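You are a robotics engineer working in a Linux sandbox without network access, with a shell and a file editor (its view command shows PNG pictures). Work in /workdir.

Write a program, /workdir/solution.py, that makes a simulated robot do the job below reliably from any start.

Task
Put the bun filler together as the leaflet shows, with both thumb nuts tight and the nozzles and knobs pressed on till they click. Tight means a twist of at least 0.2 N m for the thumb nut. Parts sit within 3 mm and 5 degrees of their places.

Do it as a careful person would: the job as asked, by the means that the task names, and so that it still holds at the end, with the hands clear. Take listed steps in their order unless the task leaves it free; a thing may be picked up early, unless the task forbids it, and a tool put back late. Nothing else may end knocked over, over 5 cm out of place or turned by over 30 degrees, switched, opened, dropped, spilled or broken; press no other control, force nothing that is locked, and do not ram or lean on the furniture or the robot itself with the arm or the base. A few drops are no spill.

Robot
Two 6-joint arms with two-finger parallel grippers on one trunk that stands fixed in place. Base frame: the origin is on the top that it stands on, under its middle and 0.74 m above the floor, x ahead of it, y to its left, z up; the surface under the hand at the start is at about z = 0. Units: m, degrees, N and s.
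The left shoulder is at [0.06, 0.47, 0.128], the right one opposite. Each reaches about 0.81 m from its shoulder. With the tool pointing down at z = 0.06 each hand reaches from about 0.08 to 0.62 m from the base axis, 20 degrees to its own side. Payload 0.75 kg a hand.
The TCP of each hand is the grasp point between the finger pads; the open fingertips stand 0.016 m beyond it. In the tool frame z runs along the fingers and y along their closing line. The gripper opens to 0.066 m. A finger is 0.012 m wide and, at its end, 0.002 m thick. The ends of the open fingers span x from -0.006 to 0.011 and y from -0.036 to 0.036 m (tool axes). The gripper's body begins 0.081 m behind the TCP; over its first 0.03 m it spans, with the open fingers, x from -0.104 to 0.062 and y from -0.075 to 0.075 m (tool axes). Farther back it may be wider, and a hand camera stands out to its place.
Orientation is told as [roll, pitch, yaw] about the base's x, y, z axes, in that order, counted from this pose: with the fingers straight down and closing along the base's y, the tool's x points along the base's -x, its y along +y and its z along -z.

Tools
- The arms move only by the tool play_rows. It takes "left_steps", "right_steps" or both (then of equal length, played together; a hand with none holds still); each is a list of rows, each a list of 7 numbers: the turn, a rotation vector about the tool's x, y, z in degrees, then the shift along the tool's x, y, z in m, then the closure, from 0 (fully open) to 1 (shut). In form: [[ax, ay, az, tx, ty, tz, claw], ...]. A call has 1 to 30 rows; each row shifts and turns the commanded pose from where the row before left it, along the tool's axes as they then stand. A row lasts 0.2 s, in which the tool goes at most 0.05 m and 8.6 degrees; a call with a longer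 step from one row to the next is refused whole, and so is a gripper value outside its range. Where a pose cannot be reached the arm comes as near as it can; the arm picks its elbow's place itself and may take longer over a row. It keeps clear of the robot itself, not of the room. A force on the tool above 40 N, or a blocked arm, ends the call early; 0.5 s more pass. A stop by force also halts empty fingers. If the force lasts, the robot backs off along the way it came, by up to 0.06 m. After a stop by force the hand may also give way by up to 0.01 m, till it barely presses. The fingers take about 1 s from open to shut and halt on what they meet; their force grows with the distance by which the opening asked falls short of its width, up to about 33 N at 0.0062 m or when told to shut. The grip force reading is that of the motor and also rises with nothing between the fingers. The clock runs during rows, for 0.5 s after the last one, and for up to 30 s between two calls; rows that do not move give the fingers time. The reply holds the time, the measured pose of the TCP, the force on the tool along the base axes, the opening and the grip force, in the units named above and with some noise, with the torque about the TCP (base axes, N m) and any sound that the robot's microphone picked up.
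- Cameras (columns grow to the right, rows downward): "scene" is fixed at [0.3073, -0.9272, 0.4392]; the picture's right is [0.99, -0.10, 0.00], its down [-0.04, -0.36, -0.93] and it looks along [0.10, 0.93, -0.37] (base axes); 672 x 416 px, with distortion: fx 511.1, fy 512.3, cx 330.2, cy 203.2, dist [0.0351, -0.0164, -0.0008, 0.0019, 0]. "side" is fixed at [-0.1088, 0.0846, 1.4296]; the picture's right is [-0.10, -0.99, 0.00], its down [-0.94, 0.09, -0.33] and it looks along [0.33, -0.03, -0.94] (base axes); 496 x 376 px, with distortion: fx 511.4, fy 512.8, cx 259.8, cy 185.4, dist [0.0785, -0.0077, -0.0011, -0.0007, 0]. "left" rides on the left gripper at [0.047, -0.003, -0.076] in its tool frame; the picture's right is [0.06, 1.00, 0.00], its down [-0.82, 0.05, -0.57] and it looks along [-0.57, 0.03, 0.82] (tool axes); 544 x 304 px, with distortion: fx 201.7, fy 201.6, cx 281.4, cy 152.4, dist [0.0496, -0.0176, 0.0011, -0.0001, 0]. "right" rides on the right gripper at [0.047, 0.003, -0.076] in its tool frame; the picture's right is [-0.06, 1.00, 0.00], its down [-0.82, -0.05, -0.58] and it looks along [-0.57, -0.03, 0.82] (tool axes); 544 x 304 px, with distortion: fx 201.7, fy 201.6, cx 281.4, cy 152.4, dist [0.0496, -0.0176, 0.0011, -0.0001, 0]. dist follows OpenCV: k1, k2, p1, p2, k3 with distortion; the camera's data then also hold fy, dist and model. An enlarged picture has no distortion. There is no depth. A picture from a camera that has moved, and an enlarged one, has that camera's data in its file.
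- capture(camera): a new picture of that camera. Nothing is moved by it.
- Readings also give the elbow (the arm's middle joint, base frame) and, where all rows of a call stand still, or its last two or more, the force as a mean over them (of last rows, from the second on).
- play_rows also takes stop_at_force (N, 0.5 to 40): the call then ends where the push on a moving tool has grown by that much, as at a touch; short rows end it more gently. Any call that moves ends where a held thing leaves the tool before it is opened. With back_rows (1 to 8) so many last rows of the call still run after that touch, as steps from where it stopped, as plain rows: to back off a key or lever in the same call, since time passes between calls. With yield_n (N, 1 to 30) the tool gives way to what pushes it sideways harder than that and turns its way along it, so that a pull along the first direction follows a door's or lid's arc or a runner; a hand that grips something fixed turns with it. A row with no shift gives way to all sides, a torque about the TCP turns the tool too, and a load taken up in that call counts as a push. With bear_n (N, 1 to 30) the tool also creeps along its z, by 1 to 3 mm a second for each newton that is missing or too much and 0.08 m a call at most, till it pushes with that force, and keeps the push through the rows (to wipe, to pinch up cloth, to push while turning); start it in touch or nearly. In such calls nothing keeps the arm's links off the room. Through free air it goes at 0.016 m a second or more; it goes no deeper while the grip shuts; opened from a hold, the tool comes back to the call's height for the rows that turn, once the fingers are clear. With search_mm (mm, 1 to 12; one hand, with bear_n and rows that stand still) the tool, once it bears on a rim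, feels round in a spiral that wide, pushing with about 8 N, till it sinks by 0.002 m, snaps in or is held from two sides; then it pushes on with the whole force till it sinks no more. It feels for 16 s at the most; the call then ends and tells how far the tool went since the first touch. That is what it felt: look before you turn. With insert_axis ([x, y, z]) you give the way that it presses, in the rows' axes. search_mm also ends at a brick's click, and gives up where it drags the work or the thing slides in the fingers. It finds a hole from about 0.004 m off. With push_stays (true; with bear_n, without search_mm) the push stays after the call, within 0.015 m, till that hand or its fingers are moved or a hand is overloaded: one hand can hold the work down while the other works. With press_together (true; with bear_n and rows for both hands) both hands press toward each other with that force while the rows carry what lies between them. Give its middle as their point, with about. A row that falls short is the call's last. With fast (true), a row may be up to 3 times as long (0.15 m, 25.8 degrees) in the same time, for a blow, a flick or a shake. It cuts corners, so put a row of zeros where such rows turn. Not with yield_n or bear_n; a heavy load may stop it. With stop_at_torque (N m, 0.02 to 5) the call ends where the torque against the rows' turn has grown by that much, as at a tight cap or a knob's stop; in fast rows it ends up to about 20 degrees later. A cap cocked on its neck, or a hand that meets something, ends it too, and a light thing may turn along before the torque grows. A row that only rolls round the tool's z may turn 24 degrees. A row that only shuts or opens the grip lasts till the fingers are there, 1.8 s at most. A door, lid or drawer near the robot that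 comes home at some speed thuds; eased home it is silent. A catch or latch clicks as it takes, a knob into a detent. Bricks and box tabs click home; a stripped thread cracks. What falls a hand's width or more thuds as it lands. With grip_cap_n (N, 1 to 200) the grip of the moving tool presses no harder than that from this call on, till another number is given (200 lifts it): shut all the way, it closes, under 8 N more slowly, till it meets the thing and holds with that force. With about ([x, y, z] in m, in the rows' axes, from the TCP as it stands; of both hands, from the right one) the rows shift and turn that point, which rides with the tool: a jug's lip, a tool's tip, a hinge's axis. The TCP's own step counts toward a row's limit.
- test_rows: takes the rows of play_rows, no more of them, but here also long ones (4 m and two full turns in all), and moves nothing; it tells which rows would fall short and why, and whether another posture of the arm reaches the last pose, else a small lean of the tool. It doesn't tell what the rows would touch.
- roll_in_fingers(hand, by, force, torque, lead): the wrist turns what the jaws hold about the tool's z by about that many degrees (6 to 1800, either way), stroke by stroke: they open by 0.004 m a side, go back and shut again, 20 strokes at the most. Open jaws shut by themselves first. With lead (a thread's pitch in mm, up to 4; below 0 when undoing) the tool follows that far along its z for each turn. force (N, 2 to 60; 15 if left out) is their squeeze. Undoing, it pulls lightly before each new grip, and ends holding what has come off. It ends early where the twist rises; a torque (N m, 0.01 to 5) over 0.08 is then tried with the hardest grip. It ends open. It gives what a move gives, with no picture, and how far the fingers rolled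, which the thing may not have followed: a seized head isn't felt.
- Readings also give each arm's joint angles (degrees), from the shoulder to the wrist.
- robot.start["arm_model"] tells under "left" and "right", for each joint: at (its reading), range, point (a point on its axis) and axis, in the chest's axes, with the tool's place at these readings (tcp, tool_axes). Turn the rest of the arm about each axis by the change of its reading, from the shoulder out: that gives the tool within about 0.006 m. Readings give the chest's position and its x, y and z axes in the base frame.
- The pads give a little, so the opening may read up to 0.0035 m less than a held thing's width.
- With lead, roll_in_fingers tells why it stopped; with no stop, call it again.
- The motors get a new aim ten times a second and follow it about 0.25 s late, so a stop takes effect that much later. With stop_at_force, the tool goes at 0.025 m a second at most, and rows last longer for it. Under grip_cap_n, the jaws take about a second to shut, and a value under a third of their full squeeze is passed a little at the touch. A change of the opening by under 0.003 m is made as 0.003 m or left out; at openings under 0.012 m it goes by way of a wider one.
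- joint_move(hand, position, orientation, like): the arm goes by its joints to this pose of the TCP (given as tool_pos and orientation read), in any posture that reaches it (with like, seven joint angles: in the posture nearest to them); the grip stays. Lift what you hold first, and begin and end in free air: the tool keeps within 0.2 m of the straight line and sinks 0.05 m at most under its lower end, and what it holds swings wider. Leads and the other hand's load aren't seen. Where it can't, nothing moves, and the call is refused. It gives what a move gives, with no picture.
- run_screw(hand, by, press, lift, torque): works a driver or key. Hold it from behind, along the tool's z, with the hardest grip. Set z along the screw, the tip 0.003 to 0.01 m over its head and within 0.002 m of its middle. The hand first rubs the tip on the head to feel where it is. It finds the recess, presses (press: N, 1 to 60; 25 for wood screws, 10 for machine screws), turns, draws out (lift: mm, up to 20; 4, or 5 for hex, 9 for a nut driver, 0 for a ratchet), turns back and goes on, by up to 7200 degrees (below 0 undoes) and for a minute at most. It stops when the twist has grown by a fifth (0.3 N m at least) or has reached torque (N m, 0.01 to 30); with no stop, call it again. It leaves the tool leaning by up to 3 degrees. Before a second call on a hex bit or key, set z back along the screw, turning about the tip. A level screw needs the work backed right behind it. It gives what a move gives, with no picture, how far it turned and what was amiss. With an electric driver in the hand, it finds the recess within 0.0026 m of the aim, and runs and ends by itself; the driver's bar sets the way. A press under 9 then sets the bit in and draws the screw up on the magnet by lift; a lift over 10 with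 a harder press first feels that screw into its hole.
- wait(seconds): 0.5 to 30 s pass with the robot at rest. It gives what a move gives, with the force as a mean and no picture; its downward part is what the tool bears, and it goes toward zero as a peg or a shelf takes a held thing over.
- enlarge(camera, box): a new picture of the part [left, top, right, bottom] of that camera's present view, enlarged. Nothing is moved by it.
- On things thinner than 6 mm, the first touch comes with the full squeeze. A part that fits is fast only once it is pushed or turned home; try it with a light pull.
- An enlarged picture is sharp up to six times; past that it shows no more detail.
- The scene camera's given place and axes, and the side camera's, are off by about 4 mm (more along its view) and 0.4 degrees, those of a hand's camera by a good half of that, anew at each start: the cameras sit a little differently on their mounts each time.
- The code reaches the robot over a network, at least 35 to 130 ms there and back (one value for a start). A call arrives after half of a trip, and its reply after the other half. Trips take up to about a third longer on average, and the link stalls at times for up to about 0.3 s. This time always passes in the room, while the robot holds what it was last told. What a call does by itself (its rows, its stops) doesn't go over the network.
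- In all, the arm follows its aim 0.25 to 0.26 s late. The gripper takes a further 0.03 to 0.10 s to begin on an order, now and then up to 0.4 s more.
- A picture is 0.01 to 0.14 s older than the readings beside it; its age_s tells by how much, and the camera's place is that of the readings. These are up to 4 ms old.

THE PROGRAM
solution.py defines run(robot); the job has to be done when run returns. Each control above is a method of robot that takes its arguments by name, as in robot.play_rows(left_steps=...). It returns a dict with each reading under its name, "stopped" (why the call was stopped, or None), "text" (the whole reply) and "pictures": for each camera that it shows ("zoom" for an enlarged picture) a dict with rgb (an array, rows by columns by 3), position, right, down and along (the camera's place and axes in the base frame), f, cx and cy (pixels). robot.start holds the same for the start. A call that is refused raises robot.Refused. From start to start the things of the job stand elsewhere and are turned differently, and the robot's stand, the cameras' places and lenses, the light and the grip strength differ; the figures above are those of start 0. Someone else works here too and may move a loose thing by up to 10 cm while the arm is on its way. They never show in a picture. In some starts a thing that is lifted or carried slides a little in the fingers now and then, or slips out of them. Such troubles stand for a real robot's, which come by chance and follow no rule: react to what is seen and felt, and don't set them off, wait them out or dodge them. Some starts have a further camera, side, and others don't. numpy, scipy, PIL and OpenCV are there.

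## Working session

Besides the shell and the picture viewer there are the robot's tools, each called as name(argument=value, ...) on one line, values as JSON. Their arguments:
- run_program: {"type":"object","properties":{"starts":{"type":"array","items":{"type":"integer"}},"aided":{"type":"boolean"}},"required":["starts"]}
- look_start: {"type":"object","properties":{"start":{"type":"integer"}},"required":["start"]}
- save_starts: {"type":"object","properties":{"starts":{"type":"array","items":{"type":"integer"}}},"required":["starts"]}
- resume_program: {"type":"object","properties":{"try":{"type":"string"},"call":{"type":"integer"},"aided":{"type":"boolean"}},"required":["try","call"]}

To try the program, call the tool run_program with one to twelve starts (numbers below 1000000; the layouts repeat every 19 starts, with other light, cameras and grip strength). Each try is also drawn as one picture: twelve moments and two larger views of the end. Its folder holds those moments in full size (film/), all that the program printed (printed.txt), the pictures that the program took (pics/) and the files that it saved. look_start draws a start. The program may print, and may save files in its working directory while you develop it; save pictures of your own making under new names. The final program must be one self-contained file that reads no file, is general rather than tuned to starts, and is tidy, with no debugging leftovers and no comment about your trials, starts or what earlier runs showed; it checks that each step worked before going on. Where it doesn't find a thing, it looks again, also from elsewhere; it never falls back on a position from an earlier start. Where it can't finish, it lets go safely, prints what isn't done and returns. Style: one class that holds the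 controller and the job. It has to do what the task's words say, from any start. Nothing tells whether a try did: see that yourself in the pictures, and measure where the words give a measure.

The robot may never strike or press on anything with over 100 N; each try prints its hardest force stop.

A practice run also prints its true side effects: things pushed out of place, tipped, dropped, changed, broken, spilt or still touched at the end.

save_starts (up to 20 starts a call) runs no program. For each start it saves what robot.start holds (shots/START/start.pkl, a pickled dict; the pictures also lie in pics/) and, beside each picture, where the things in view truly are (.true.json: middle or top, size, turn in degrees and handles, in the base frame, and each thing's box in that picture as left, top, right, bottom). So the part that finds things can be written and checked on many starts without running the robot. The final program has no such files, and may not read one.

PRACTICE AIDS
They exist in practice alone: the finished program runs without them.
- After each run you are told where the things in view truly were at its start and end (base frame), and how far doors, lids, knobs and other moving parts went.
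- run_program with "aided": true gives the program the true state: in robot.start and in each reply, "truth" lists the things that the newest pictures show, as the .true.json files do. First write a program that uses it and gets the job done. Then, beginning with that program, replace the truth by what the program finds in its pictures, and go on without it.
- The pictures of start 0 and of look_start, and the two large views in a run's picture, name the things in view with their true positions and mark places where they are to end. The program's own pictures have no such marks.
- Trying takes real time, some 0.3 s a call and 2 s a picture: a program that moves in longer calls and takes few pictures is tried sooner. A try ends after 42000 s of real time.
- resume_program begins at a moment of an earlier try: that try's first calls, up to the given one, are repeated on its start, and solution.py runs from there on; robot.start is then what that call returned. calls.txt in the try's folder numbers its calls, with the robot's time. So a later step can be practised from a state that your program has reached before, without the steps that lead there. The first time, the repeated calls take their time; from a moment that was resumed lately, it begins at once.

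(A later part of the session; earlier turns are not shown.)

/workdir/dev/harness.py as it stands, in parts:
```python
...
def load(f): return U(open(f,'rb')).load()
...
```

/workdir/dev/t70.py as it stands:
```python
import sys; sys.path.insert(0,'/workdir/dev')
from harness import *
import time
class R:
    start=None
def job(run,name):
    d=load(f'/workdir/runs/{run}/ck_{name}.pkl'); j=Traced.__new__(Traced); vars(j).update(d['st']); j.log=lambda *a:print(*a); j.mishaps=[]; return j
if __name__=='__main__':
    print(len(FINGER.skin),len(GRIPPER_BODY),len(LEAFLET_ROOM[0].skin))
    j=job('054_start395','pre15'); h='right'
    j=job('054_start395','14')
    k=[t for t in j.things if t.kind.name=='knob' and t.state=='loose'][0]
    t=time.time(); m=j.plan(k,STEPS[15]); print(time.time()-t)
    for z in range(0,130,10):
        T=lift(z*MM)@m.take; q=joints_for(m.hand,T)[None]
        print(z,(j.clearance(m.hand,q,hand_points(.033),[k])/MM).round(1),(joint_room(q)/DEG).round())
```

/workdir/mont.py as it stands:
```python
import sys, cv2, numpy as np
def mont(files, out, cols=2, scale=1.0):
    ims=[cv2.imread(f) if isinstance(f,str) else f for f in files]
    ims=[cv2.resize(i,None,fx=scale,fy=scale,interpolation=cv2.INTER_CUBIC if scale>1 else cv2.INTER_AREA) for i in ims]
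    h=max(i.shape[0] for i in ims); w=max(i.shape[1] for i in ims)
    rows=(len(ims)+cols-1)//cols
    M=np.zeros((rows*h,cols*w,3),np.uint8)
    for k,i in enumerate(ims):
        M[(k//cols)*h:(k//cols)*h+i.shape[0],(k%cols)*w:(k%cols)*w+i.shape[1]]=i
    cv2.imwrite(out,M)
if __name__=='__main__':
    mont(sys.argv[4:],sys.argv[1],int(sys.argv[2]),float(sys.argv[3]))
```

```bash
cd /workdir; for s in 572 575 578 583; do echo == $s; ./lg 059 $s | grep "PRINT\|PICK\|PLACED" | sed 's/PRINT //; s/clicked False//; s/slant 0.00//; s/Setback: the/!!/' | cut -c1-100 | awk '/DROPPED/{p=1} p{print} /PLACED/{p=0}' | head -${N:-75}; done
```

```text
== 572
[177 349s] DROPPED inlet valve [347. 204. 40.] tilt48
[179 352s] !! inlet valve is not between the fingers
[186 360s] FOUND inlet valve [316. 234. 11.] tilt0
[186 360s] PICK inlet valve left [316. 234. 0.] cost 5.61  lean 15.00
[213 400s] PLACED inlet valve [-0.2 0. 0.3 -0.9 -1.3 0.]  
[281 496s] DROPPED barrel [310. -53. 39.] tilt30
[283 500s] !! barrel is not between the fingers
[290 510s] FOUND barrel [294. -78. 32.] tilt0
[290 510s] PICK barrel right [294. -78. -3.] cost 2.78  lean 15.00
[313 545s] PLACED barrel [-0.8 -0.8 -0.7 -0.3 -0.2 0.]  
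[348 592s] DROPPED clamp plate [216. 348. 45.] tilt0
[350 596s] !! clamp plate is not between the fingers
[357 605s] FOUND clamp plate [220. 346. 4.] tilt0
[357 605s] PICK clamp plate left [220. 346. -0.] cost 8.43  lean -10.00
[371 626s] PICK clamp plate right [205. 50. 1.] cost 4.62  lean 20.00
[406 674s] PLACED clamp plate [-0. -0.1 -1.3 -0.7 -0.3 -0.3]  
[417 700s] DROPPED thumb nut [280. -390. 34.] tilt51
[419 703s] !! thumb nut is not between the fingers
[426 712s] FOUND thumb nut [339. -379. 11.] tilt180
[426 712s] PICK thumb nut right [110. 20. 0.] cost 9.10 slant 7.97 lean 20.00
[440 750s] PICK thumb nut right [305. -49. -0.] cost 2.97  lean 5.00
[461 783s] PLACED thumb nut [0.4 -0.1 7.8 1.1 -0.3 -0.]  
[729 1092s] DROPPED thumb nut [329. -374. 56.] tilt132
[731 1095s] !! thumb nut is not between the fingers
[738 1104s] FOUND thumb nut [365. -401. 11.] tilt180
[738 1104s] PICK thumb nut right [365. -401. 22.] cost 27.61 slant -0.00 lean -40.00
[753 1138s] PICK thumb nut left [279. 164. 13.] cost 12.41  lean 25.00
[768 1164s] PICK thumb nut left [256. -9. 8.] cost 9.02  lean 45.00
[806 1223s] PLACED thumb nut [-0.7 0.5 9. 1.7 -1. -0.]  
[994 1474s] DROPPED piston [256. -202. 43.] tilt29
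[996 1477s] !! piston is not between the fingers
[1003 1485s] FOUND piston [287. -133. 7.] tilt98
[1003 1485s] PICK piston right [268. -173. 13.] cost 27.62  lean -37.60
[1021 1518s] PICK piston left [282. 183. 1.] cost 5.58  lean 25.00
[1059 1577s] PLACED piston [-0.2 -0.2 -1.4 -0.1 0.3 0.]  
[1071 1595s] DROPPED rod guide [555. -314. 34.] tilt2
[1073 1599s] !! rod guide is not between the fingers
[1080 1606s] FOUND rod guide [558. -326. 8.] tilt0
[1080 1606s] PICK rod guide right [155. -199. -1.] cost 4.70  lean 15.00
[1110 1649s] PLACED rod guide [0.1 0.2 -0.4 0.4 -0. -0.]  
[1121 1668s] DROPPED rod guide [549. -330. 28.] tilt42
[1123 1672s] !! rod guide is not between the fingers
[1130 1680s] FOUND rod guide [539. -330. 8.] tilt0
[1130 1680s] PICK rod guide right [539. -330. -0.] cost 7.11  lean 25.00
[1161 1725s] PLACED rod guide [0. 0.4 0.4 1.5 0.1 -0.]  
[1173 1743s] DROPPED push bar [431. 227. 25.] tilt0
[1175 1747s] !! push bar is not between the fingers
[1182 1755s] FOUND push bar [425. 226. 6.] tilt0
[1182 1755s] PICK push bar left [425. 226. -1.] cost 8.16  lean 0.00
[1197 1785s] PICK push bar right [156. 101. 0.] cost 5.07  lean 25.00
[1247 1855s] PLACED push bar [-0. 0.2 0. -1.8 0.5 -0.6]  
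[1258 1874s] DROPPED knob [505. -425. 56.] tilt40
[1260 1878s] !! knob is not between the fingers
[1267 1885s] FOUND knob [464. -421. 10.] tilt0
[1267 1885s] PICK knob right [464. -421. 1.] cost 5.35  lean 15.00
[1369 2028s] !! knob does not go in
[1376 2040s] PICK knob right [254. -99. 3.] cost 6.99  lean 20.00
[1485 2183s] !! knob does not go in
[1492 2195s] PICK knob right [254. -99. 3.] cost 8.02  lean 20.00
[1591 2328s] !! knob does not go in
[1598 2340s] PICK knob right [254. -99. 3.] cost 9.32  lean 15.00
[1696 2473s] !! knob does not go in
[1703 2485s] PICK knob right [254. -99. 3.] cost 9.77  lean -10.00
[1806 2629s] !! knob does not go in
[1814 2646s] PICK knob right [153. 0. 1.] cost 10.03  lean -10.00
[1899 2763s] !! knob has shifted too far in the fingers
== 575
[130 254s] DROPPED inlet valve [159. 3. 31.] tilt1
[132 257s] !! inlet valve is not between the fingers
[139 268s] FOUND inlet valve [154. 17. 11.] tilt0
[139 268s] PICK inlet valve right [192. 53. -0.] cost 4.03  lean 5.00
[166 308s] PLACED inlet valve [-0.1 -0.1 1.1 -0.1 0.3 0.]  
[177 325s] DROPPED inlet valve [149. 13. 43.] tilt28
[179 328s] !! inlet valve is not between the fingers
[188 345s] FOUND inlet valve [126. -13. 10.] tilt0
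[188 345s] PICK inlet valve right [126. -13. -1.] cost 5.27  lean 0.00
[217 395s] PLACED inlet valve [0.2 0.2 0.7 -0.6 0. 0.]  
[303 519s] DROPPED barrel [249. 376. 29.] tilt29
[305 523s] !! barrel is not between the fingers
[312 530s] FOUND barrel [232. 379. 34.] tilt0
[312 530s] PICK barrel left [232. 379. -1.] cost 4.10  lean 5.00
[315 541s] !! barrel is not where it was
[322 549s] FOUND barrel [194. 336. 32.] tilt0
[322 549s] PICK barrel left [194. 336. -3.] cost 4.10  lean 5.00
[336 574s] PICK barrel right [256. -1. -1.] cost 2.08  lean 5.00
[362 610s] PLACED barrel [-0.5 0.2 -1.4 0.6 0.4 0.]  
[451 768s] DROPPED clamp plate [147. 210. 31.] tilt0
[453 772s] !! clamp plate is not between the fingers
[460 781s] FOUND clamp plate [145. 211. 4.] tilt0
[460 781s] PICK clamp plate left [145. 211. -1.] cost 5.27  lean 0.00
[470 798s] !! clamp plate is not between the fingers
[477 806s] FOUND clamp plate [153. 130. 4.] tilt0
[477 806s] PICK clamp plate left [153. 130. -0.] cost 4.98  lean 0.00
[493 840s] PICK clamp plate right [230. -0. -1.] cost 2.49  lean 0.00
[526 892s] PLACED clamp plate [-0.7 1. -0. -0.2 0.4 0.3]  
[770 1178s] DROPPED thumb nut [299. -373. 58.] tilt49
[772 1182s] !! thumb nut is not between the fingers
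[779 1191s] FOUND thumb nut [385. -350. 13.] tilt90
[779 1191s] PICK thumb nut right [396. -346. 13.] cost 12.16  lean 25.00
[795 1222s] PICK thumb nut right [253. 9. 9.] cost 8.39  lean 45.00
[800 1232s] !! right hand does not get to its place
[803 1235s] PICK thumb nut left [245. 13. 7.] cost 9.62  lean -10.00
[818 1261s] PICK thumb nut right [156. -175. -2.] cost 2.12  lean 0.00
[856 1312s] PLACED thumb nut [-0.2 -0.6 9.2 -0.2 0.1 0.]  
[1033 1547s] DROPPED piston [513. -285. 39.] tilt31
[1035 1550s] !! piston is not between the fingers
[1167 1762s] Setback: no piston is to be seen
[1269 1958s] Setback: no piston is to be seen
[1368 2148s] Setback: no piston is to be seen
[1456 2336s] Setback: no piston is to be seen
[1553 2520s] Setback: no piston is to be seen
[1650 2716s] Setback: no piston is to be seen
== 578
[135 282s] DROPPED inlet valve [331. 213. 44.] tilt42
[137 285s] !! inlet valve is not between the fingers
[144 295s] FOUND inlet valve [355. 200. 6.] tilt107
[144 295s] PICK inlet valve left [496. 71. -1.] cost 10.47 slant -7.97 lean 5.00
[147 310s] !! inlet valve is not where it was
[154 319s] FOUND inlet valve [493. 6. 10.] tilt0
[154 319s] PICK inlet valve right [493. 6. -1.] cost 8.61  lean 25.00
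[162 340s] !! inlet valve is not between the fingers
[169 350s] FOUND inlet valve [498. 28. 10.] tilt0
[169 350s] PICK inlet valve right [498. 28. -1.] cost 14.05  lean 35.00
[183 382s] PICK inlet valve right [180. 1. 0.] cost 3.78  lean 0.00
[211 422s] PLACED inlet valve [-0.3 0.1 0.6 0.6 0.2 0.]  
[344 649s] DROPPED outlet valve [204. -131. 54.] tilt38
[346 652s] !! outlet valve is not between the fingers
[353 662s] FOUND outlet valve [186. -202. 11.] tilt0
[353 662s] PICK outlet valve right [186. -202. -0.] cost 3.77  lean 0.00
[380 698s] PLACED outlet valve [0.2 0.2 0.6 0.2 0.8 0.]  
[459 817s] DROPPED barrel [532. 363. 31.] tilt30
[461 820s] !! barrel is not between the fingers
[468 830s] FOUND barrel [545. 357. 34.] tilt0
[468 830s] PICK barrel left [545. 357. -1.] cost 4.04  lean 5.00
[483 859s] PICK barrel right [181. -1. 1.] cost 2.02  lean 5.00
[508 894s] PLACED barrel [-0.3 -0.6 -0.8 -0.7 0.4 0.]  
[565 984s] DROPPED thumb nut [57. -254. 53.] tilt51
[567 988s] !! thumb nut is not between the fingers
[665 1222s] PICK thumb nut right [300. -457. 1.] cost 3.08  lean 15.00
[686 1278s] PLACED thumb nut [0.1 0.2 7.7 -0.1 -0.9 0.]  
[1493 2446s] DROPPED piston [647. -371. 46.] tilt31
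[1495 2449s] !! piston is not between the fingers
[1502 2459s] FOUND piston [647. -371. 45.] tilt0
[1502 2459s] PICK piston right [647. -371. 1.] cost 5.76  lean 25.00
[1547 2534s] PLACED piston [0.5 0.2 -1. 1.1 2.4 -0.]  
[1559 2554s] DROPPED rod guide [118. -164. 53.] tilt49
[1561 2558s] !! rod guide is not between the fingers
[1568 2566s] FOUND rod guide [115. -173. 7.] tilt0
[1568 2566s] PICK rod guide right [115. -173. -1.] cost 3.46  lean 10.00
[1601 2614s] PLACED rod guide [-0.1 -0.4 -1.1 -0.7 0.6 0.]  
[1612 2631s] DROPPED rod guide [256. -51. 44.] tilt30
[1614 2635s] !! rod guide is not between the fingers
[1621 2644s] FOUND rod guide [284. -9. 7.] tilt180
[1621 2644s] PICK rod guide right [284. -9. 15.] cost 33.45 slant -0.00 lean -40.00
[1637 2680s] PICK rod guide left [275. 168. 18.] cost 18.13  lean -20.00
[1653 2713s] PICK rod guide right [182. -181. 6.] cost 3.25  lean 5.00
[1692 2773s] PLACED rod guide [-0.2 -0.2 -0.4 -0.6 0.5 -0.]  
[1704 2791s] DROPPED push bar [442. 220. 37.] tilt0
[1706 2794s] !! push bar is not between the fingers
[1713 2803s] FOUND push bar [437. 223. 6.] tilt0
[1713 2803s] PICK push bar left [437. 223. -1.] cost 5.64  lean 20.00
[1727 2827s] PICK push bar right [156. -1. 1.] cost 2.66  lean 5.00
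[1753 2864s] PLACED push bar [0.4 0.8 -0.4 -0.2 0.3 0.3]  
[1791 2918s] DROPPED knob [265. -176. 41.] tilt30
[1793 2922s] !! knob is not between the fingers
[1800 2932s] FOUND knob [296. -108. 9.] tilt90
[1800 2932s] PICK knob right [299. -100. 9.] cost 25.67 slant 14.25 lean -24.22
[1815 2966s] PICK knob right [203. 53. 3.] cost 3.02  lean 5.00
[1845 3003s] PLACED knob [0.5 0.7 -0.2 -0.6 0.6 -0.] clicked True 
== 583
[135 272s] DROPPED inlet valve [192. -115. 34.] tilt49
[137 275s] !! inlet valve is not between the fingers
[144 284s] FOUND inlet valve [205. -123. 10.] tilt0
[144 284s] PICK inlet valve right [205. -123. -1.] cost 3.87  lean 5.00
[171 321s] PLACED inlet valve [-0.6 -0.2 0.4 0.6 0.6 0.]  
[215 381s] DROPPED outlet valve [292. 59. 48.] tilt32
[217 384s] !! outlet valve is not between the fingers
[225 396s] FOUND outlet valve [301. 90. 9.] tilt180
[225 396s] PICK outlet valve left [511. 81. -1.] cost 11.56 slant -7.97 lean 5.00
[239 427s] PICK outlet valve right [255. 0. 1.] cost 3.78  lean 0.00
[269 469s] PLACED outlet valve [0.2 0.2 -0.4 0.1 0.2 0.]  
```

```bash
cd /workdir; ./lg 059 578 | awk -F'[][ ]' '$2>=147 && $2<=330' | grep -v "SPOT\|measure_hold\|measure_filler\|placement\|checkpoint" | cut -c1-120 | head -130; ls runs/059_start572/dbg | awk -F_ '$1>=1258 && $1<=1290'; ls runs/059_start575/dbg | awk -F_ '$1>=1035 && $1<=1060'; ls runs/059_start572/pics | wc -l
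```

```text
[147 310s] locate seek q0.02 e137 [-1.5 17.6 0. -0. 0. 0.]
[147 310s] PRINT Setback: the inlet valve is not where it was
[150 314s] STEP 0 inlet valve
[154 319s] MISSING []
[154 319s] PRINT FOUND inlet valve [493. 6. 10.] tilt0
[154 319s] PLAN inlet valve [346. 206. 9.] left 3/3 cost 25.4 h110 to [125. 134. 13.] 1s
[154 319s] PLAN inlet valve [493. 6. -1.] right 25/25 cost 8.6 h25 to seat 2s
[154 319s] PICK inlet valve right [493. 6. -1.] cost 8.61 slant 0.00 lean 25.00
[158 336s] locate seek q0.57 e135 [3. 1.4 1.9 0.2 -0.2 0.]
[159 338s] settle True 1 [0.2 0.9 -0.8]
[160 338s] locate seek q0.52 e134 [-0. 0.1 0.4 0.4 -0.1 -0.]
[161 339s] settle True 1 [-0.1 0.5 -0.5]
[162 340s] PRINT Setback: the inlet valve is not between the fingers
[165 345s] STEP 0 inlet valve
[169 350s] MISSING []
[169 350s] PRINT FOUND inlet valve [498. 28. 10.] tilt0
[169 350s] PLAN inlet valve [346. 206. 9.] left 3/3 cost 25.4 h110 to [125. 134. 13.] 1s
[169 350s] PLAN inlet valve [498. 28. -1.] right 35/35 cost 14.1 h35 to [180. 0. 0.] 3s
[169 350s] PICK inlet valve right [498. 28. -1.] cost 14.05 slant 0.00 lean 35.00
[172 364s] locate seek q0.59 e134 [0.5 -0.9 1.8 0.3 -0.3 -0.]
[173 366s] settle True 1 [-1.1 0.6 -0.4]
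[174 366s] locate seek q0.49 e133 [0.3 -0.1 0.6 0.4 -0.3 -0.]
[175 368s] settle True 1 [-0.9 1.4 -0.1]
[178 370s] hold [3.7 0. 10.7] axis [-32.4 -0.1] w 10.60
[180 376s] hold [3.7 -0. 10.6] axis [-32. 0.] w 10.60
[183 382s] PLAN inlet valve [346. 206. 9.] left 3/3 cost 25.4 h110 to [180. 86. 13.] 1s
[183 382s] PLAN inlet valve [180. 1. 0.] right 0/0 cost 3.8 h0 to seat 1s
[183 382s] PICK inlet valve right [180. 1. 0.] cost 3.78 slant 0.00 lean 0.00
[186 390s] locate seek q0.67 e140 [-0.3 -1.2 0.2 0. -0.3 0.]
[187 392s] settle True 1 [-0.1 0.6 0.3]
[188 392s] locate seek q0.61 e136 [-0. 0.1 0.2 0.3 -0.2 0.]
[189 393s] settle True 1 [0.3 0.5 -0.2]
[192 396s] hold [3.6 0. 11.5] axis [0.9 0.1] w 10.60
[195 401s] hold [3.6 -0. 11.7] axis [1.2 0.2] w 10.60
[196 403s] settle True 1 [-0.9 0.5 -0.1]
[198 406s] stir from [-0.5 0.5 2.8] F [1.4, 3.1, 11.7]
[199 409s] SINK True [-0.5 0.3 -0.3] F [3.3, 5.6, 9.0]
[205 416s] PRESS 16 False 6:0.2,0.4,-0.2/6 8:0.2,0.4,-0.2/14 11:0.2,0.4,-0.2/16 14:0.2,0.4,-0.2/17 16:-0.1,0.4,-0.9/17 0
[211 422s] PLACED inlet valve [-0.3 0.1 0.6 0.6 0.2 0.] clicked False 
[211 422s] STEP 1 inlet valve
[211 422s] PLAN inlet valve [346. 206. 9.] left 3/3 cost 25.4 h110 to [125. 134. 13.] 1s
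[211 422s] PICK inlet valve left [346. 206. 9.] cost 25.39 slant 0.00 lean 3.00
[215 432s] locate seek q0.78 e105 [-0.5 -0.5 -2.2 0.2 -0.3 0.]
[216 434s] settle True 1 [0.2 0.6 0.6]
[217 434s] locate seek q0.72 e104 [-0.4 0. -0.1 -0.1 -0.5 -0.]
[218 436s] settle True 1 [-0.1 -0.5 0.]
[221 440s] PRINT Setback: the inlet valve is not what the fingers closed on
[224 443s] STEP 1 inlet valve
[228 448s] MISSING []
[228 448s] PRINT FOUND inlet valve [353. 197. 6.] tilt107
[228 448s] PLAN inlet valve [343. 202. 9.] left 18/18 cost 27.2 h125 to [180. 86. 13.] 1s
[228 448s] PICK inlet valve left [343. 202. 9.] cost 27.22 slant 0.00 lean 18.00
[231 459s] locate seek q0.70 e103 [-0.9 2. -1.5 -0.4 -0.4 -0.1]
[232 461s] settle True 1 [0.5 -0. 0.9]
[233 461s] locate seek q0.66 e97 [-0.3 -0.3 -0.2 0.1 -0.6 0.]
[234 463s] settle True 1 [-0.1 -0.3 0.7]
[237 467s] PRINT Setback: the inlet valve is not what the fingers closed on
[240 470s] STEP 1 inlet valve
[244 475s] MISSING []
[244 475s] PRINT FOUND inlet valve [352. 198. 6.] tilt107
[244 475s] PLAN inlet valve [342. 203. 9.] left -3/-3 cost 27.9 h-110 to [189. 70. 13.] 2s
[244 475s] PICK inlet valve left [342. 203. 9.] cost 27.90 slant 0.00 lean -3.00
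[248 491s] locate seek q0.65 e117 [-1.7 0.7 -2. -0.2 0.4 -0.1]
[249 493s] settle True 1 [1.3 -0.3 1.5]
[250 493s] locate seek q0.70 e120 [-0.4 -0.3 0.2 -0.2 -0.1 -0.]
[251 495s] settle True 1 [0.6 0.8 0.2]
[254 499s] PRINT Setback: the inlet valve is not what the fingers closed on
[257 502s] STEP 1 inlet valve
[261 507s] MISSING []
[261 507s] PRINT FOUND inlet valve [350. 204. 7.] tilt107
[261 507s] PLAN inlet valve [341. 209. 10.] left 28/28 cost 30.2 h135 to [180. 86. 13.] 2s
[261 507s] PICK inlet valve left [341. 209. 10.] cost 30.18 slant 0.00 lean 28.00
[264 522s] locate seek q0.72 e97 [-0.6 0.1 3.2 -0.6 -0.2 -0.2]
[265 524s] settle True 1 [1.1 -0. 2.5]
[266 524s] locate seek q0.73 e91 [-0.4 -0.2 -0.2 -0. -0.4 -0.]
[267 526s] settle True 1 [1. -0.7 0.5]
[270 530s] PRINT Setback: the inlet valve is not what the fingers closed on
[273 533s] STEP 1 inlet valve
[277 540s] MISSING []
[277 540s] PRINT FOUND inlet valve [355. 204. 6.] tilt107
[277 540s] PLAN inlet valve [346. 209. 9.] left -2/-2 cost 30.0 h105 to [125. 134. 13.] 2s
[277 540s] PICK inlet valve left [346. 209. 9.] cost 30.04 slant 0.00 lean -2.00
[280 552s] locate seek q0.76 e109 [-0.6 -1.7 -2.3 0.1 -0.2 0.]
[281 554s] settle True 1 [1.8 0.6 0.9]
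[282 554s] locate seek q0.71 e105 [-0.8 0.7 0.2 0. -0.4 0.]
[283 555s] settle True 1 [-0.1 0.2 -0.3]
[286 558s] hold [7.5 0.2 11.4] axis [-78.5 1.9] w 10.80
[288 563s] hold [7.5 0.3 11.4] axis [-78.4 2.1] w 10.80
[291 568s] PLAN inlet valve [126. 134. 12.] left -37/48 cost 23.4 h70 to [205. -175. 3.] 1s
[291 568s] PICK inlet valve left [126. 134. 12.] cost 23.39 slant 0.00 lean -37.00
[294 573s] locate seek q0.62 e106 [-0.3 -2.5 -0.3 -2.5 0. -0.8]
[295 575s] settle True 1 [0.1 -1.9 0.4]
[296 575s] locate seek q0.70 e105 [-1. -0. -0.1 -0.2 0.1 -0.1]
[297 576s] settle True 1 [-0. -0.2 -0.3]
[300 579s] hold [2.8 0.3 12.9] axis [-69.4 0.1] w 10.60
[302 585s] hold [2.8 0.3 12.9] axis [-69.2 0.2] w 10.60
[305 590s] PLAN inlet valve [205. -181. 4.] right 0/0 cost 3.7 h0 to seat 1s
[305 590s] PICK inlet valve right [205. -181. 4.] cost 3.74 slant 0.00 lean 0.00
[309 600s] locate seek q0.69 e137 [-0.6 10.9 -2.6 0.4 -0.4 -0.]
[310 602s] settle True 1 [-0.1 0.1 0.1]
[311 602s] locate seek q0.65 e134 [0.1 0.2 -0.2 0.3 -0.4 -0.]
[312 604s] settle True 1 [-0.3 0.7 -0.1]
[315 606s] hold [3.6 -0. 12.6] axis [1.5 -0.2] w 10.60
[318 610s] hold [3.7 -0. 12.2] axis [1.6 -0.] w 10.60
[319 612s] settle True 1 [-0.1 -0.2 -0.6]
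[320 613s] stir from [-0.7 0.5 4.9] F [1.5, 0.9, 8.7]
[321 617s] SINK True [-0.5 0.4 1.2] F [1.8, 1.7, 10.8]
[327 623s] PRESS 16 False 6:0.5,0.5,1.1/10 8:0.5,0.4,0.3/14 11:0.5,0.4,0.1/17 14:0.5,0.4,0.1/18 16:0.5,0.4,-0.0/20 0:0.4
1267_id.jpg
1267_wide.jpg
1270_locate_seek.jpg
1274_locate_seek.jpg
1278_measure_hold_fit.jpg
1278_measure_hold_seek.jpg
1281_measure_filler_seek.jpg
1281_measure_hold_fit.jpg
1281_measure_hold_seek.jpg
1281_measure_seat_fit.jpg
1288_measure_filler_seek.jpg
1288_measure_hold_fit.jpg
1288_measure_hold_seek.jpg
1288_measure_seat_fit.jpg
1042_id.jpg
1043_id.jpg
1044_id.jpg
1045_id.jpg
1046_id.jpg
1047_id.jpg
1047_wide.jpg
1051_id.jpg
1052_id.jpg
1053_id.jpg
1054_id.jpg
1055_id.jpg
1056_id.jpg
1057_id.jpg
1057_wide.jpg
916
```

```bash
cd /workdir; ./tx 059 578 158 163 right; ./tx 059 578 218 221 left;  ./tx 059 575 795 803 right; ./lg 059 575 | awk -F'[][ ]' '$2>=795 && $2<=803' | cut -c1-120; d=runs/059_start572/dbg; python mont.py /tmp/m.png 3 0.8 $d/1267_id.jpg $d/1270_locate_seek.jpg $d/1274_locate_seek.jpg $d/1278_measure_hold_fit.jpg $d/1281_measure_hold_fit.jpg runs/059_start575/dbg/1047_wide.jpg runs/059_start578/dbg/0158_locate_seek.jpg runs/059_start578/dbg/0160_locate_seek.jpg runs/059_start578/dbg/0169_wide.jpg
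```

```text
--- 159 right: 4 [0.4924,0.0057,0.0366] [2.4,1.6,3.1] [-0.23,0.17,0.04] 0.0248 0.1 [44.6,52.9,0.0,45.0,11.5,61.9,-33.2]
--- 161 right: 3 [0.4918,0.0053,0.0223] [3.4,2.7,3.1] [-0.26,0.14,0.05] 0.0248 0.1 [44.6,53.5,0.0,46.6,11.8,59.9,-33.8]
--- 162 right: 2 [0.4912,0.0042,0.0181] [-3.9,-4.5,1.2] [-0.05,-0.01,0.02] 0.0 21.7 [44.5,53.9,0.0,46.6,12.1,60.1,-33.9]
--- 163 left: 1 [0.4912,0.0041,0.018] [-3.7,-3.2,1.0] [-0.11,-0.01,0.01] 0.0 20.6 [44.5,53.9,0.0,46.6,12.1,60.1,-33.9]

--- 218 left: 4 [0.3601,0.193,0.0197] [1.0,-1.6,4.2] [0.1,0.16,0.04] 0.0255 0.0 [44.3,18.8,0.0,106.6,-4.0,51.7,14.8]
--- 219 left: 2 [0.3598,0.1931,0.0188] [-1.6,3.1,4.2] [-0.16,-0.11,-0.03] 0.0167 27.3 [44.3,19.0,0.0,106.6,-4.0,51.7,14.8]
--- 220 left: 2 [0.3592,0.1926,0.0185] [-0.5,-0.6,3.3] [0.04,-0.02,-0.01] 0.0225 0.0 [44.3,19.0,0.0,106.6,-3.9,51.6,14.9]
--- 221 left: 5 [0.3588,0.1931,0.0488] [-0.6,-0.2,-6.7] [-0.08,-0.13,-0.04] 0.0225 0.0 [44.3,16.0,0.0,104.4,-3.7,57.2,14.6]

--- 795 right: 5 [0.2522,-0.009,0.0628] [-0.6,-2.6,-4.8] [0.24,-0.08,-0.03] 0.0382 0.0 [68.0,37.8,0.0,65.2,-1.6,83.9,-20.4]
--- 796 right: 1 [0.2523,-0.0087,0.0633] [-0.2,0.6,-0.1] [-0.06,0.09,0.05] 0.0412 0.0 [68.0,37.8,0.0,65.1,-1.7,83.9,-20.4]
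--- 797 right: 15 [0.2476,-0.0152,0.0825] [0.9,2.9,3.4] [-0.06,0.13,0.24] 0.0412 0.1 [58.5,13.8,0.0,113.4,61.5,26.2,-81.5]
--- 799 right: 9 [0.2239,-0.0085,0.0464] [1.4,-0.7,1.6] [-0.04,0.3,0.16] 0.0412 0.0 [67.0,15.9,0.0,118.5,73.6,8.8,-76.4]
--- 800 right: 4 [0.2258,-0.0084,0.0467] [-0.2,-1.8,0.8] [-0.02,0.21,0.15] 0.0412 0.1 [67.1,15.9,0.0,118.5,74.7,8.0,-77.2]
--- 801 left: 1 [0.2258,-0.0084,0.0466] [-0.7,-1.7,1.1] [0.01,0.22,0.15] 0.0412 0.0 [67.1,15.9,0.0,118.5,74.7,8.0,-77.2]
--- 802 right: 1 [0.2269,-0.0086,0.0467] [-0.6,-2.0,1.0] [0.0,-0.18,-0.22] 0.0492 0.0 [66.9,15.9,0.0,118.5,75.8,8.2,-78.4]
--- 803 right: 5 [0.2329,-0.0137,0.0681] [-1.4,0.7,-4.1] [0.13,-0.15,-0.16] 0.0492 0.0 [66.9,12.6,0.0,117.7,40.6,8.9,-42.5]
[795 1222s] PLAN thumb nut [253. 9. 9.] right 45/-15 cost 8.4 h-15 to seat 1s
[795 1222s] PICK thumb nut right [253. 9. 9.] cost 8.39 slant 0.00 lean 45.00
[798 1228s] locate seek q0.53 e152 [-0.4 -7.8 -3.7 14.8 0.1 -8.5]
[800 1232s] PRINT Setback: the right hand does not get to its place
[803 1235s] STEP 8 thumb nut
[803 1235s] PLAN thumb nut [245. 13. 7.] left -10/50 cost 9.6 h50 to [155. -175. 0.] 1s
[803 1235s] PICK thumb nut left [245. 13. 7.] cost 9.62 slant 0.00 lean -10.00
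```

View /tmp/m.png

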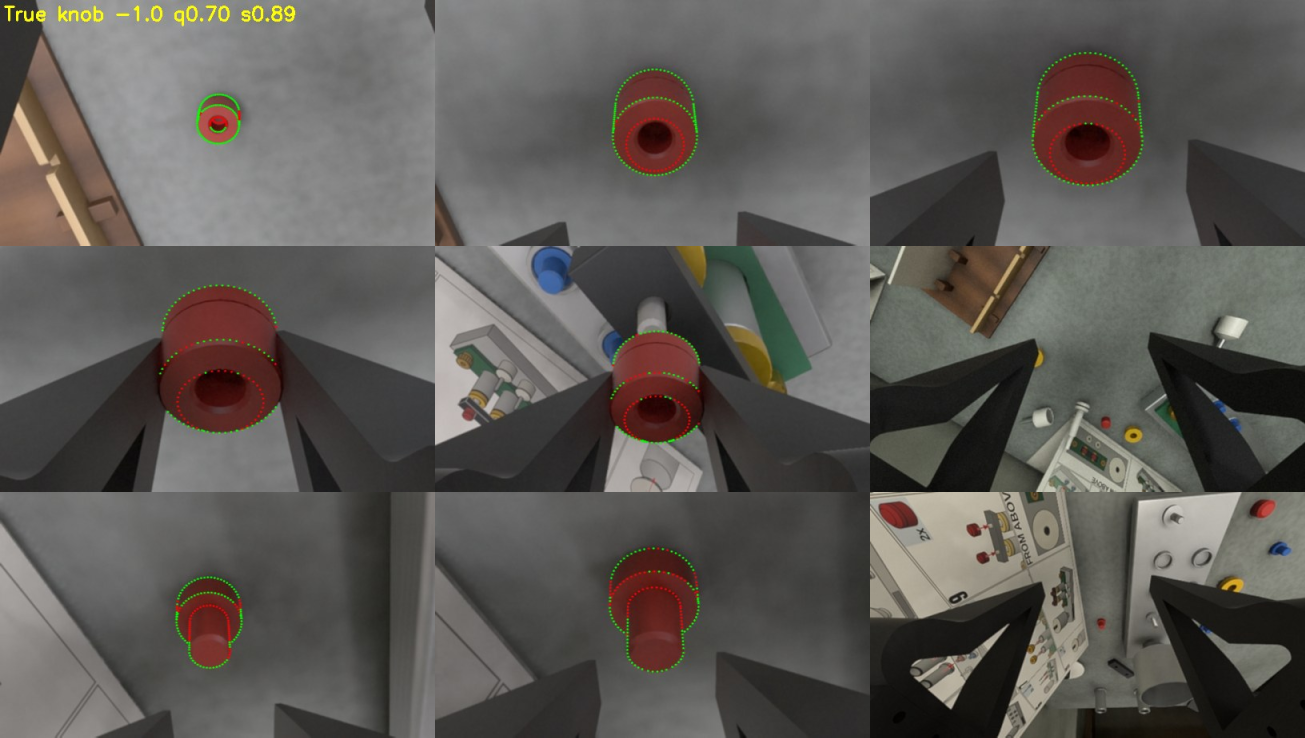

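```bash
cd /workdir; cat > dev/t74.py <<'E'
from t70 import *
import glob,collections
R=collections.defaultdict(list)
for d in sorted(glob.glob('/workdir/runs/05[2489]_start*')):
    try: st=load(d+'/ck_search.pkl')['st']
    except Exception as e: print(d,e); continue
    for v in st['views']:
        for c in v['close']:
            if not c['ok']: continue
            sc=lambda r:r[2]*r[3]**.15
            std=lambda r:abs(r[1][2,2]-KINDS[r[0]].stances[0][2,2])<.02
            a=[r for r in c['res'] if std(r)]; b=[r for r in c['res'] if not std(r)]
            if a and b:
                A,B=max(a,key=sc),max(b,key=sc); R[A[0]].append((round(sc(B)/sc(A),2),B[0][:3],round(np.arccos(np.clip(B[1][2,2],-1,1))/DEG)))
    del st
for k,v in R.items(): v.sort(reverse=True); print(k,len(v),'median',v[len(v)//2][0],[(float(a),b,c) for a,b,c in v[:7]])
E
cd dev; python t74.py; cd ..; ./lg 059 572 | awk -F'[][ ]' '$2>=1258 && $2<=1300' | cut -c1-120 | head -20; grep -h "STEP 1[45] knob" -A8 runs/054*/log.txt | grep locate | awk '{print $5}' | sort | uniq -c | tr -s ' \n' ' '
```

```text
rod guide 64 median 0.58 [(0.74, 'thu', 60), (0.67, 'rod', 180), (0.66, 'rod', 180), (0.66, 'rod', 90), (0.64, 'rod', 180), (0.64, 'rod', 180), (0.64, 'rod', 180)]
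thumb nut 64 median 0.61 [(0.82, 'thu', 180), (0.79, 'thu', 60), (0.76, 'thu', 60), (0.75, 'thu', 60), (0.72, 'thu', 180), (0.72, 'thu', 90), (0.72, 'thu', 90)]
nozzle 64 median 0.52 [(1.0, 'noz', 110), (0.71, 'noz', 110), (0.71, 'bar', 94), (0.68, 'noz', 110), (0.67, 'noz', 110), (0.66, 'noz', 110), (0.66, 'noz', 110)]
outlet valve 64 median 0.54 [(0.89, 'out', 107), (0.86, 'out', 107), (0.85, 'out', 107), (0.77, 'out', 107), (0.76, 'out', 107), (0.74, 'out', 107), (0.7, 'out', 107)]
lid 31 median 0.23 [(0.47, 'bar', 94), (0.45, 'bar', 94), (0.34, 'noz', 110), (0.31, 'bar', 94), (0.3, 'noz', 110), (0.28, 'noz', 110), (0.27, 'noz', 110)]
push bar 30 median 0.26 [(0.51, 'noz', 110), (0.5, 'noz', 110), (0.47, 'pis', 98), (0.43, 'bar', 94), (0.41, 'pis', 98), (0.36, 'noz', 110), (0.32, 'pis', 98)]
barrel 62 median 0.48 [(1.05, 'noz', 0), (0.75, 'noz', 0), (0.69, 'noz', 0), (0.66, 'noz', 0), (0.66, 'noz', 0), (0.65, 'bar', 180), (0.64, 'noz', 0)]
knob 64 median 0.85 [(0.95, 'kno', 180), (0.94, 'kno', 180), (0.93, 'kno', 180), (0.93, 'kno', 180), (0.91, 'kno', 180), (0.91, 'kno', 180), (0.91, 'kno', 180)]
inlet valve 64 median 0.51 [(0.7, 'inl', 180), (0.69, 'inl', 107), (0.67, 'inl', 107), (0.66, 'inl', 107), (0.65, 'inl', 107), (0.65, 'inl', 107), (0.65, 'inl', 107)]
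piston 63 median 0.25 [(0.49, 'bar', 180), (0.46, 'noz', 0), (0.45, 'bar', 180), (0.34, 'bar', 180), (0.31, 'noz', 0), (0.3, 'noz', 0), (0.3, 'noz', 0)]
clamp plate 17 median 0.21 [(0.3, 'noz', 110), (0.24, 'pis', 98), (0.24, 'noz', 110), (0.23, 'noz', 110), (0.23, 'noz', 110), (0.23, 'bar', 94), (0.23, 'bar', 94)]
[1258 1874s] PRINT DROPPED knob [505. -425. 56.] tilt40
[1260 1878s] PRINT Setback: the knob is not between the fingers
[1263 1881s] STEP 14 knob
[1267 1885s] SPOT right [350. -371. 301.] 5s 1 looks ['knob']
[1267 1885s] MISSING []
[1267 1885s] PRINT FOUND knob [464. -421. 10.] tilt0
[1267 1885s] PLAN knob [699. -312. 0.] right 30/30 cost 9.4 h30 to seat 0s
[1267 1885s] PLAN knob [464. -421. 1.] right 15/15 cost 5.3 h15 to seat 0s
[1267 1885s] PICK knob right [464. -421. 1.] cost 5.35 slant 0.00 lean 15.00
[1270 1895s] locate seek q0.67 e136 [-1. 0.2 3.7 0.2 -0.3 -0.]
[1273 1899s] settle True 3 [-0.6 0.5 0.1]
[1274 1899s] locate seek q0.65 e137 [0.1 -0.5 0.4 0.1 -0.2 -0.]
[1275 1900s] settle True 1 [0.8 1.2 0.8]
[1278 1903s] measure_hold fit q0.65 e92 [0. 0. -0.6 -0.1 -0.7 -0.]
[1278 1903s] measure_hold seek q0.65 e92 [0. 0. -0.6 -0.1 -0.7 -0.]
[1278 1903s] hold [3.8 0. 12.4] axis [-14.4 0.1] w 19.70
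[1278 1903s] checkpoint pre14
[1281 1908s] measure_hold fit q0.60 e196 [-0.2 0. 0.1 0.1 0.4 -0.]
[1281 1908s] measure_hold seek q0.62 e187 [-0.4 0. -0.1 0. 3.8 0.]
[1281 1908s] hold [3.9 0.1 12.2] axis [-14.8 0.] w 19.70
 1 q0.48 1 q0.52 1 q0.60 2 q0.61 2 q0.62 3 q0.64 1 q0.65 2 q0.68 1 q0.70 1 q0.71 2 q0.72 4 q0.73 5 q0.75 4 q0.77 6 q0.78 1 q0.79 4 q0.80 1 q0.82 2 q0.83 1 q0.84 1 q0.86 
```

```bash
cd /workdir; ./lg 059 578 | awk -F'[][ ]' '$2>=880 && $2<=1330' | grep "PRINT\|PLAN\|PICK\|locate\|PLACED\|MISSING\|hold \|SINK" | cut -c1-110 | head -70; ./lg 059 583 | awk -F'[][ ]' '$2>=269' | grep "PRINT\|PLAN\|locate" | head -12;  ./tx 059 583 269 282 left | cut -c1-130
```

```text
[918 1538s] PLACED thumb nut [0.2 0.1 0.2 0.4 -1.1 0.] clicked False 
[991 1697s] MISSING ['thumb nut']
[991 1697s] PRINT Setback: no thumb nut is to be seen
[1064 1846s] MISSING ['thumb nut']
[1064 1846s] PRINT Setback: no thumb nut is to be seen
[1113 1931s] MISSING []
[1113 1931s] PRINT FOUND thumb nut [174. 331. 13.] tilt90
[1113 1931s] PLAN thumb nut [184. 328. 13.] left 0/30 cost 13.4 h90 to [205. 185. 8.] 1s
[1113 1931s] PICK thumb nut left [184. 328. 13.] cost 13.41 slant 0.00 lean 0.00
[1117 1950s] locate seek q0.45 e230 [-0.4 5.2 0.6 -0. -0.2 0.]
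[1120 1953s] locate seek q0.46 e227 [-0.2 -0. -0.1 -0.2 -0.1 -0.]
[1124 1958s] measure_hold fit q0.58 e192 [0.5 0.3 0.2 -0. 0.3 0.]
[1124 1958s] measure_hold seek q0.58 e191 [0.6 0.3 0.2 -0. 0.3 0.]
[1124 1958s] hold [3.2 0.3 13.] axis [-89.6 0.] w 26.50
[1126 1964s] measure_hold fit q0.56 e192 [0.1 0. -0. 0. -0.3 0.]
[1126 1964s] measure_hold seek q0.56 e192 [0.1 0. -0. 0. -0.3 0.]
[1126 1964s] hold [3.2 0.3 13.] axis [-89.9 0.] w 26.50
[1129 1969s] PLAN thumb nut [207. 183. 7.] right 45/-15 cost 8.1 h-15 to seat 1s
[1129 1969s] PICK thumb nut right [207. 183. 7.] cost 8.07 slant 0.00 lean 45.00
[1133 1979s] locate seek q0.37 e164 [1.6 0.5 2.3 2.2 -0. -1.3]
[1135 1981s] locate seek q0.31 e173 [1.3 -0.1 3.4 0.1 0. -0.]
[1139 1986s] measure_hold fit q0.37 e153 [1.2 -0.4 0. -0.3 2. 0.]
[1139 1986s] measure_hold seek q0.39 e149 [0. -0.2 -0.4 0. 5.3 0.]
[1139 1986s] hold [4. 0.3 12.3] axis [17.1 -0.3] w 26.50
[1142 1993s] measure_hold fit q0.38 e297 [2.2 -0.2 -2.9 -0.2 -1. -0.]
[1142 1993s] measure_hold seek q0.42 e304 [-0.6 0. -5.7 -0.5 6.1 0.1]
[1142 1993s] hold [5. 0.4 15.6] axis [16.1 -0.6] w 26.50
[1148 2003s] SINK False [-1.3 1.8 18.] F [-2.3, -1.9, 12.0]
[1151 2004s] measure_hold fit q0.47 e299 [-2.8 0.3 -2.1 -0.2 4.2 0.1]
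[1151 2004s] measure_hold seek q0.47 e286 [-5.5 0.6 -3.4 0.4 10.9 0.2]
[1151 2004s] hold [2.8 0. 17.2] axis [20.3 -0.7] w 26.20
[1155 2013s] SINK False [0. 0.5 15.8] F [-7.3, -8.4, 9.5]
[1158 2014s] measure_hold fit q0.46 e285 [-0.3 0.1 -0.7 -0.1 0.9 0.]
[1158 2014s] measure_hold seek q0.44 e293 [-1.2 0. -0.5 -0.2 3.6 0.1]
[1158 2014s] hold [2.5 -0.1 17.9] axis [21.2 -0.9] w 26.00
[1162 2022s] SINK False [0.4 0.2 14.8] F [-5.0, -5.0, 11.1]
[1165 2024s] measure_hold fit q0.48 e281 [-0.3 0.1 -0.1 0.2 0.6 0.]
[1165 2024s] measure_hold seek q0.48 e284 [-0.6 0. -0. 0. 1.3 0.]
[1165 2024s] hold [2.3 -0.2 17.9] axis [21.8 -0.7] w 26.00
[1170 2033s] SINK False [0.5 0.2 14.3] F [-2.0, -2.4, 13.9]
[1173 2034s] measure_hold fit q0.46 e286 [-0.2 -0.1 0.3 -0.1 0.7 0.]
[1173 2034s] measure_hold seek q0.44 e294 [-0.7 -0.2 0.8 -0.3 2.3 0.]
[1173 2034s] hold [2.4 -0.1 17.7] axis [22.4 -0.8] w 26.00
[1177 2043s] SINK False [0.7 -0.7 13.9] F [-9.2, -8.3, 9.8]
[1180 2044s] measure_hold fit q0.48 e281 [0.2 -0. -0.4 -0.2 -1. -0.]
[1180 2044s] measure_hold seek q0.46 e284 [-0.2 -0.1 -0.5 -0.4 0.3 0.]
[1180 2044s] hold [2.2 -0.1 18.1] axis [21.5 -1.] w 26.00
[1185 2053s] SINK False [0. -0.3 13.4] F [-8.6, -8.1, 10.3]
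[1188 2054s] measure_hold fit q0.48 e281 [-0. -0.1 0.4 -0.1 0.2 0.]
[1188 2054s] measure_hold seek q0.46 e289 [-0.5 -0.2 0.6 -0.3 1.7 0.]
[1188 2054s] hold [2.4 -0.1 17.7] axis [21.7 -1.1] w 26.00
[1192 2063s] SINK False [-0.4 -0.2 13.8] F [-4.3, -4.2, 10.5]
[1195 2064s] measure_hold fit q0.50 e278 [1.3 -0. 1.2 -0.1 -3.7 -0.1]
[1195 2064s] measure_hold seek q0.43 e293 [-0.8 -0. 1.4 -0. 2.3 0.]
[1195 2064s] hold [3.1 -0.1 16.7] axis [18. -1.1] w 26.00
[1200 2074s] SINK False [0.6 0.6 15.1] F [-5.2, -5.4, 11.3]
[1203 2075s] measure_hold fit q0.48 e277 [-0.1 0. -0.2 0.1 -0.5 -0.]
[1203 2075s] measure_hold seek q0.46 e288 [-1.6 -0.1 -0.4 -0.2 3.9 0.1]
[1203 2075s] hold [2.8 -0.1 16.9] axis [17.5 -1.] w 26.00
[1207 2083s] SINK False [-0.3 0.3 15.3] F [-4.1, -2.3, 12.5]
[1210 2085s] measure_hold fit q0.49 e277 [-0.1 0. 0.2 0.1 -0.1 -0.]
[1210 2085s] measure_hold seek q0.49 e302 [-0.2 -0. 0.5 -0.1 0.4 0.]
[1210 2085s] hold [2.8 -0.1 16.6] axis [17.4 -0.9] w 26.00
[1214 2093s] SINK False [0.3 0.3 14.8] F [-4.7, -4.9, 9.0]
[1217 2094s] measure_hold fit q0.46 e298 [0.9 0.3 1. 0.6 -1.9 -0.]
[1217 2094s] measure_hold seek q0.46 e299 [1.2 0.4 1.7 1. -2.3 -0.]
[1217 2094s] hold [3.5 -0.2 15.8] axis [15.6 -0.3] w 26.00
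[1221 2102s] SINK False [0.4 -0.6 16.3] F [-8.8, -7.0, 9.8]
[1224 2103s] measure_hold fit q0.52 e296 [-1. -0.1 -0.5 -0.1 2. 0.]
[1224 2103s] measure_hold seek q0.48 e290 [-2.5 -0.2 -0.7 -0.3 6.3 0.]
[269 469s] PLAN outlet valve [301. 90. 20.] right 50/-23 cost 33.8 h-130 to [189. -330. 13.] 2s
[272 475s] locate seek q0.71 e107 [-4. 4. 0.1 0.2 0.1 0.]
[274 477s] locate seek q0.63 e109 [0.5 -0.2 -0.8 0.1 -0.2 0.]
[279 484s] PRINT Setback: the outlet valve is not what the fingers closed on
[300 518s] PRINT FOUND outlet valve [304. 93. 9.] tilt180
[300 518s] PLAN outlet valve [304. 93. 20.] right 50/-23 cost 34.0 h-130 to [189. -330. 13.] 1s
[303 528s] locate seek q0.74 e106 [-3.1 -0.9 -0.7 0.2 0.3 0.]
[306 531s] locate seek q0.59 e110 [0.4 0.2 -0.3 0. -0.1 0.]
[310 537s] PRINT Setback: the outlet valve is not what the fingers closed on
[322 556s] PRINT FOUND outlet valve [302. 88. 9.] tilt180
[322 556s] PLAN outlet valve [302. 88. 20.] left 50/-23 cost 34.1 h-130 to [389. 280. 13.] 2s
[325 568s] locate seek q0.77 e97 [-3.1 2.8 -0. -0.4 0.3 -0.]

--- 270 right: 1 [0.2854,0.3848,0.2699] [1.2,-0.4,0.8] [0.0,-0.01,-0.02] 0.0226 0.0 [21.7,-21.6,0.0,103.8,-1.2,98.2,2.8]
--- 271 right: 9 [0.285,0.385,0.2703] [1.0,-0.3,-0.6] [-0.02,-0.02,-0.02] 0.0226 0.1 [21.7,-21.6,0.0,103.8,-1.2,98.2,2.8]
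--- 273 right: 5 [0.285,0.3851,0.2703] [1.8,-1.1,0.5] [0.0,0.01,-0.04] 0.0226 0.1 [21.7,-21.7,0.0,103.8,-1.2,98.2,2.8]
--- 275 right: 4 [0.285,0.3851,0.2704] [1.6,-1.5,0.1] [-0.02,-0.04,-0.04] 0.0226 0.0 [21.7,-21.7,0.0,103.8,-1.2,98.2,2.8]
--- 276 right: 2 [0.285,0.3851,0.2704] [1.5,-0.5,0.3] [-0.05,0.01,0.04] 0.0226 0.1 [21.7,-21.7,0.0,103.8,-1.2,98.2,2.8]
--- 277 right: 2 [0.2849,0.3851,0.2704] [1.4,-0.7,-0.1] [0.0,-0.03,0.0] 0.0226 0.1 [21.7,-21.7,0.0,103.8,-1.2,98.2,2.8]
--- 278 right: 2 [0.2849,0.3851,0.2705] [1.5,-0.9,0.3] [0.0,0.02,0.0] 0.0226 0.0 [21.7,-21.7,0.0,103.8,-1.2,98.2,2.8]
--- 279 right: 5 [0.2849,0.3851,0.2705] [1.8,-1.0,0.4] [0.0,0.01,-0.01] 0.0226 0.1 [21.7,-21.7,0.0,103.8,-1.2,98.2,2.8]
--- 280 left: 1 [0.2848,0.3852,0.2705] [3.3,-2.0,2.7] [0.06,0.14,0.01] 0.0306 0.0 [21.7,-21.7,0.0,103.8,-1.2,98.2,2.8]
--- 281 right: 1 [0.2848,0.3852,0.2704] [3.4,-1.3,2.3] [0.03,0.17,0.01] 0.0306 0.1 [21.7,-21.7,0.0,103.8,-1.2,98.2,2.8]
--- 282 right: 4 [0.2848,0.3853,0.2703] [2.0,-2.6,2.3] [0.05,0.13,0.0] 0.0306 0.1 [21.7,-21.7,0.0,103.9,-1.2,98.2,2.8]
```

```bash
cd /workdir; d=runs/059_start578/dbg; python mont.py /tmp/m.png 3 0.8 $d/1117_locate_seek.jpg $d/1120_locate_seek.jpg $d/1126_measure_hold_fit.jpg $d/1133_locate_seek.jpg $d/1135_locate_seek.jpg $d/1139_measure_hold_fit.jpg runs/059_start575/dbg/0798_locate_seek.jpg runs/059_start572/dbg/0771_locate_seek.jpg runs/059_start572/dbg/0756_locate_seek.jpg 2>&1 | tail -1; ls runs/059_start572/dbg | awk -F_ '$1>=750 && $1<=776' | grep locate;  ./lg 059 578 | awk -F'[][ ]' '$2>=1224 && $2<=1330' | grep "PRINT\|PLAN\|locate\|PLACED" | cut -c1-110
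```

```text
0757_locate_seek.jpg
0759_locate_seek.jpg
0771_locate_seek.jpg
0773_locate_seek.jpg
[1232 2114s] PRINT Setback: the thumb nut does not go in
[1239 2128s] PLAN thumb nut [153. -76. -0.] right 5/5 cost 2.3 h5 to seat 0s
[1242 2132s] locate seek q0.63 e198 [0. 0.2 -0.2 0.1 0. 0.]
[1244 2134s] locate seek q0.64 e197 [0.1 0.2 -0. 0. 0. -0.]
[1260 2154s] PLACED thumb nut [-0.1 -0.2 9.6 -1.4 -0.2 0.] clicked False 
[1263 2158s] locate seek q0.63 e198 [0.3 0.4 0.9 -0.5 -0.7 0.]
[1265 2160s] locate seek q0.62 e198 [-0.1 0.2 0.2 0.4 0.4 0.]
```

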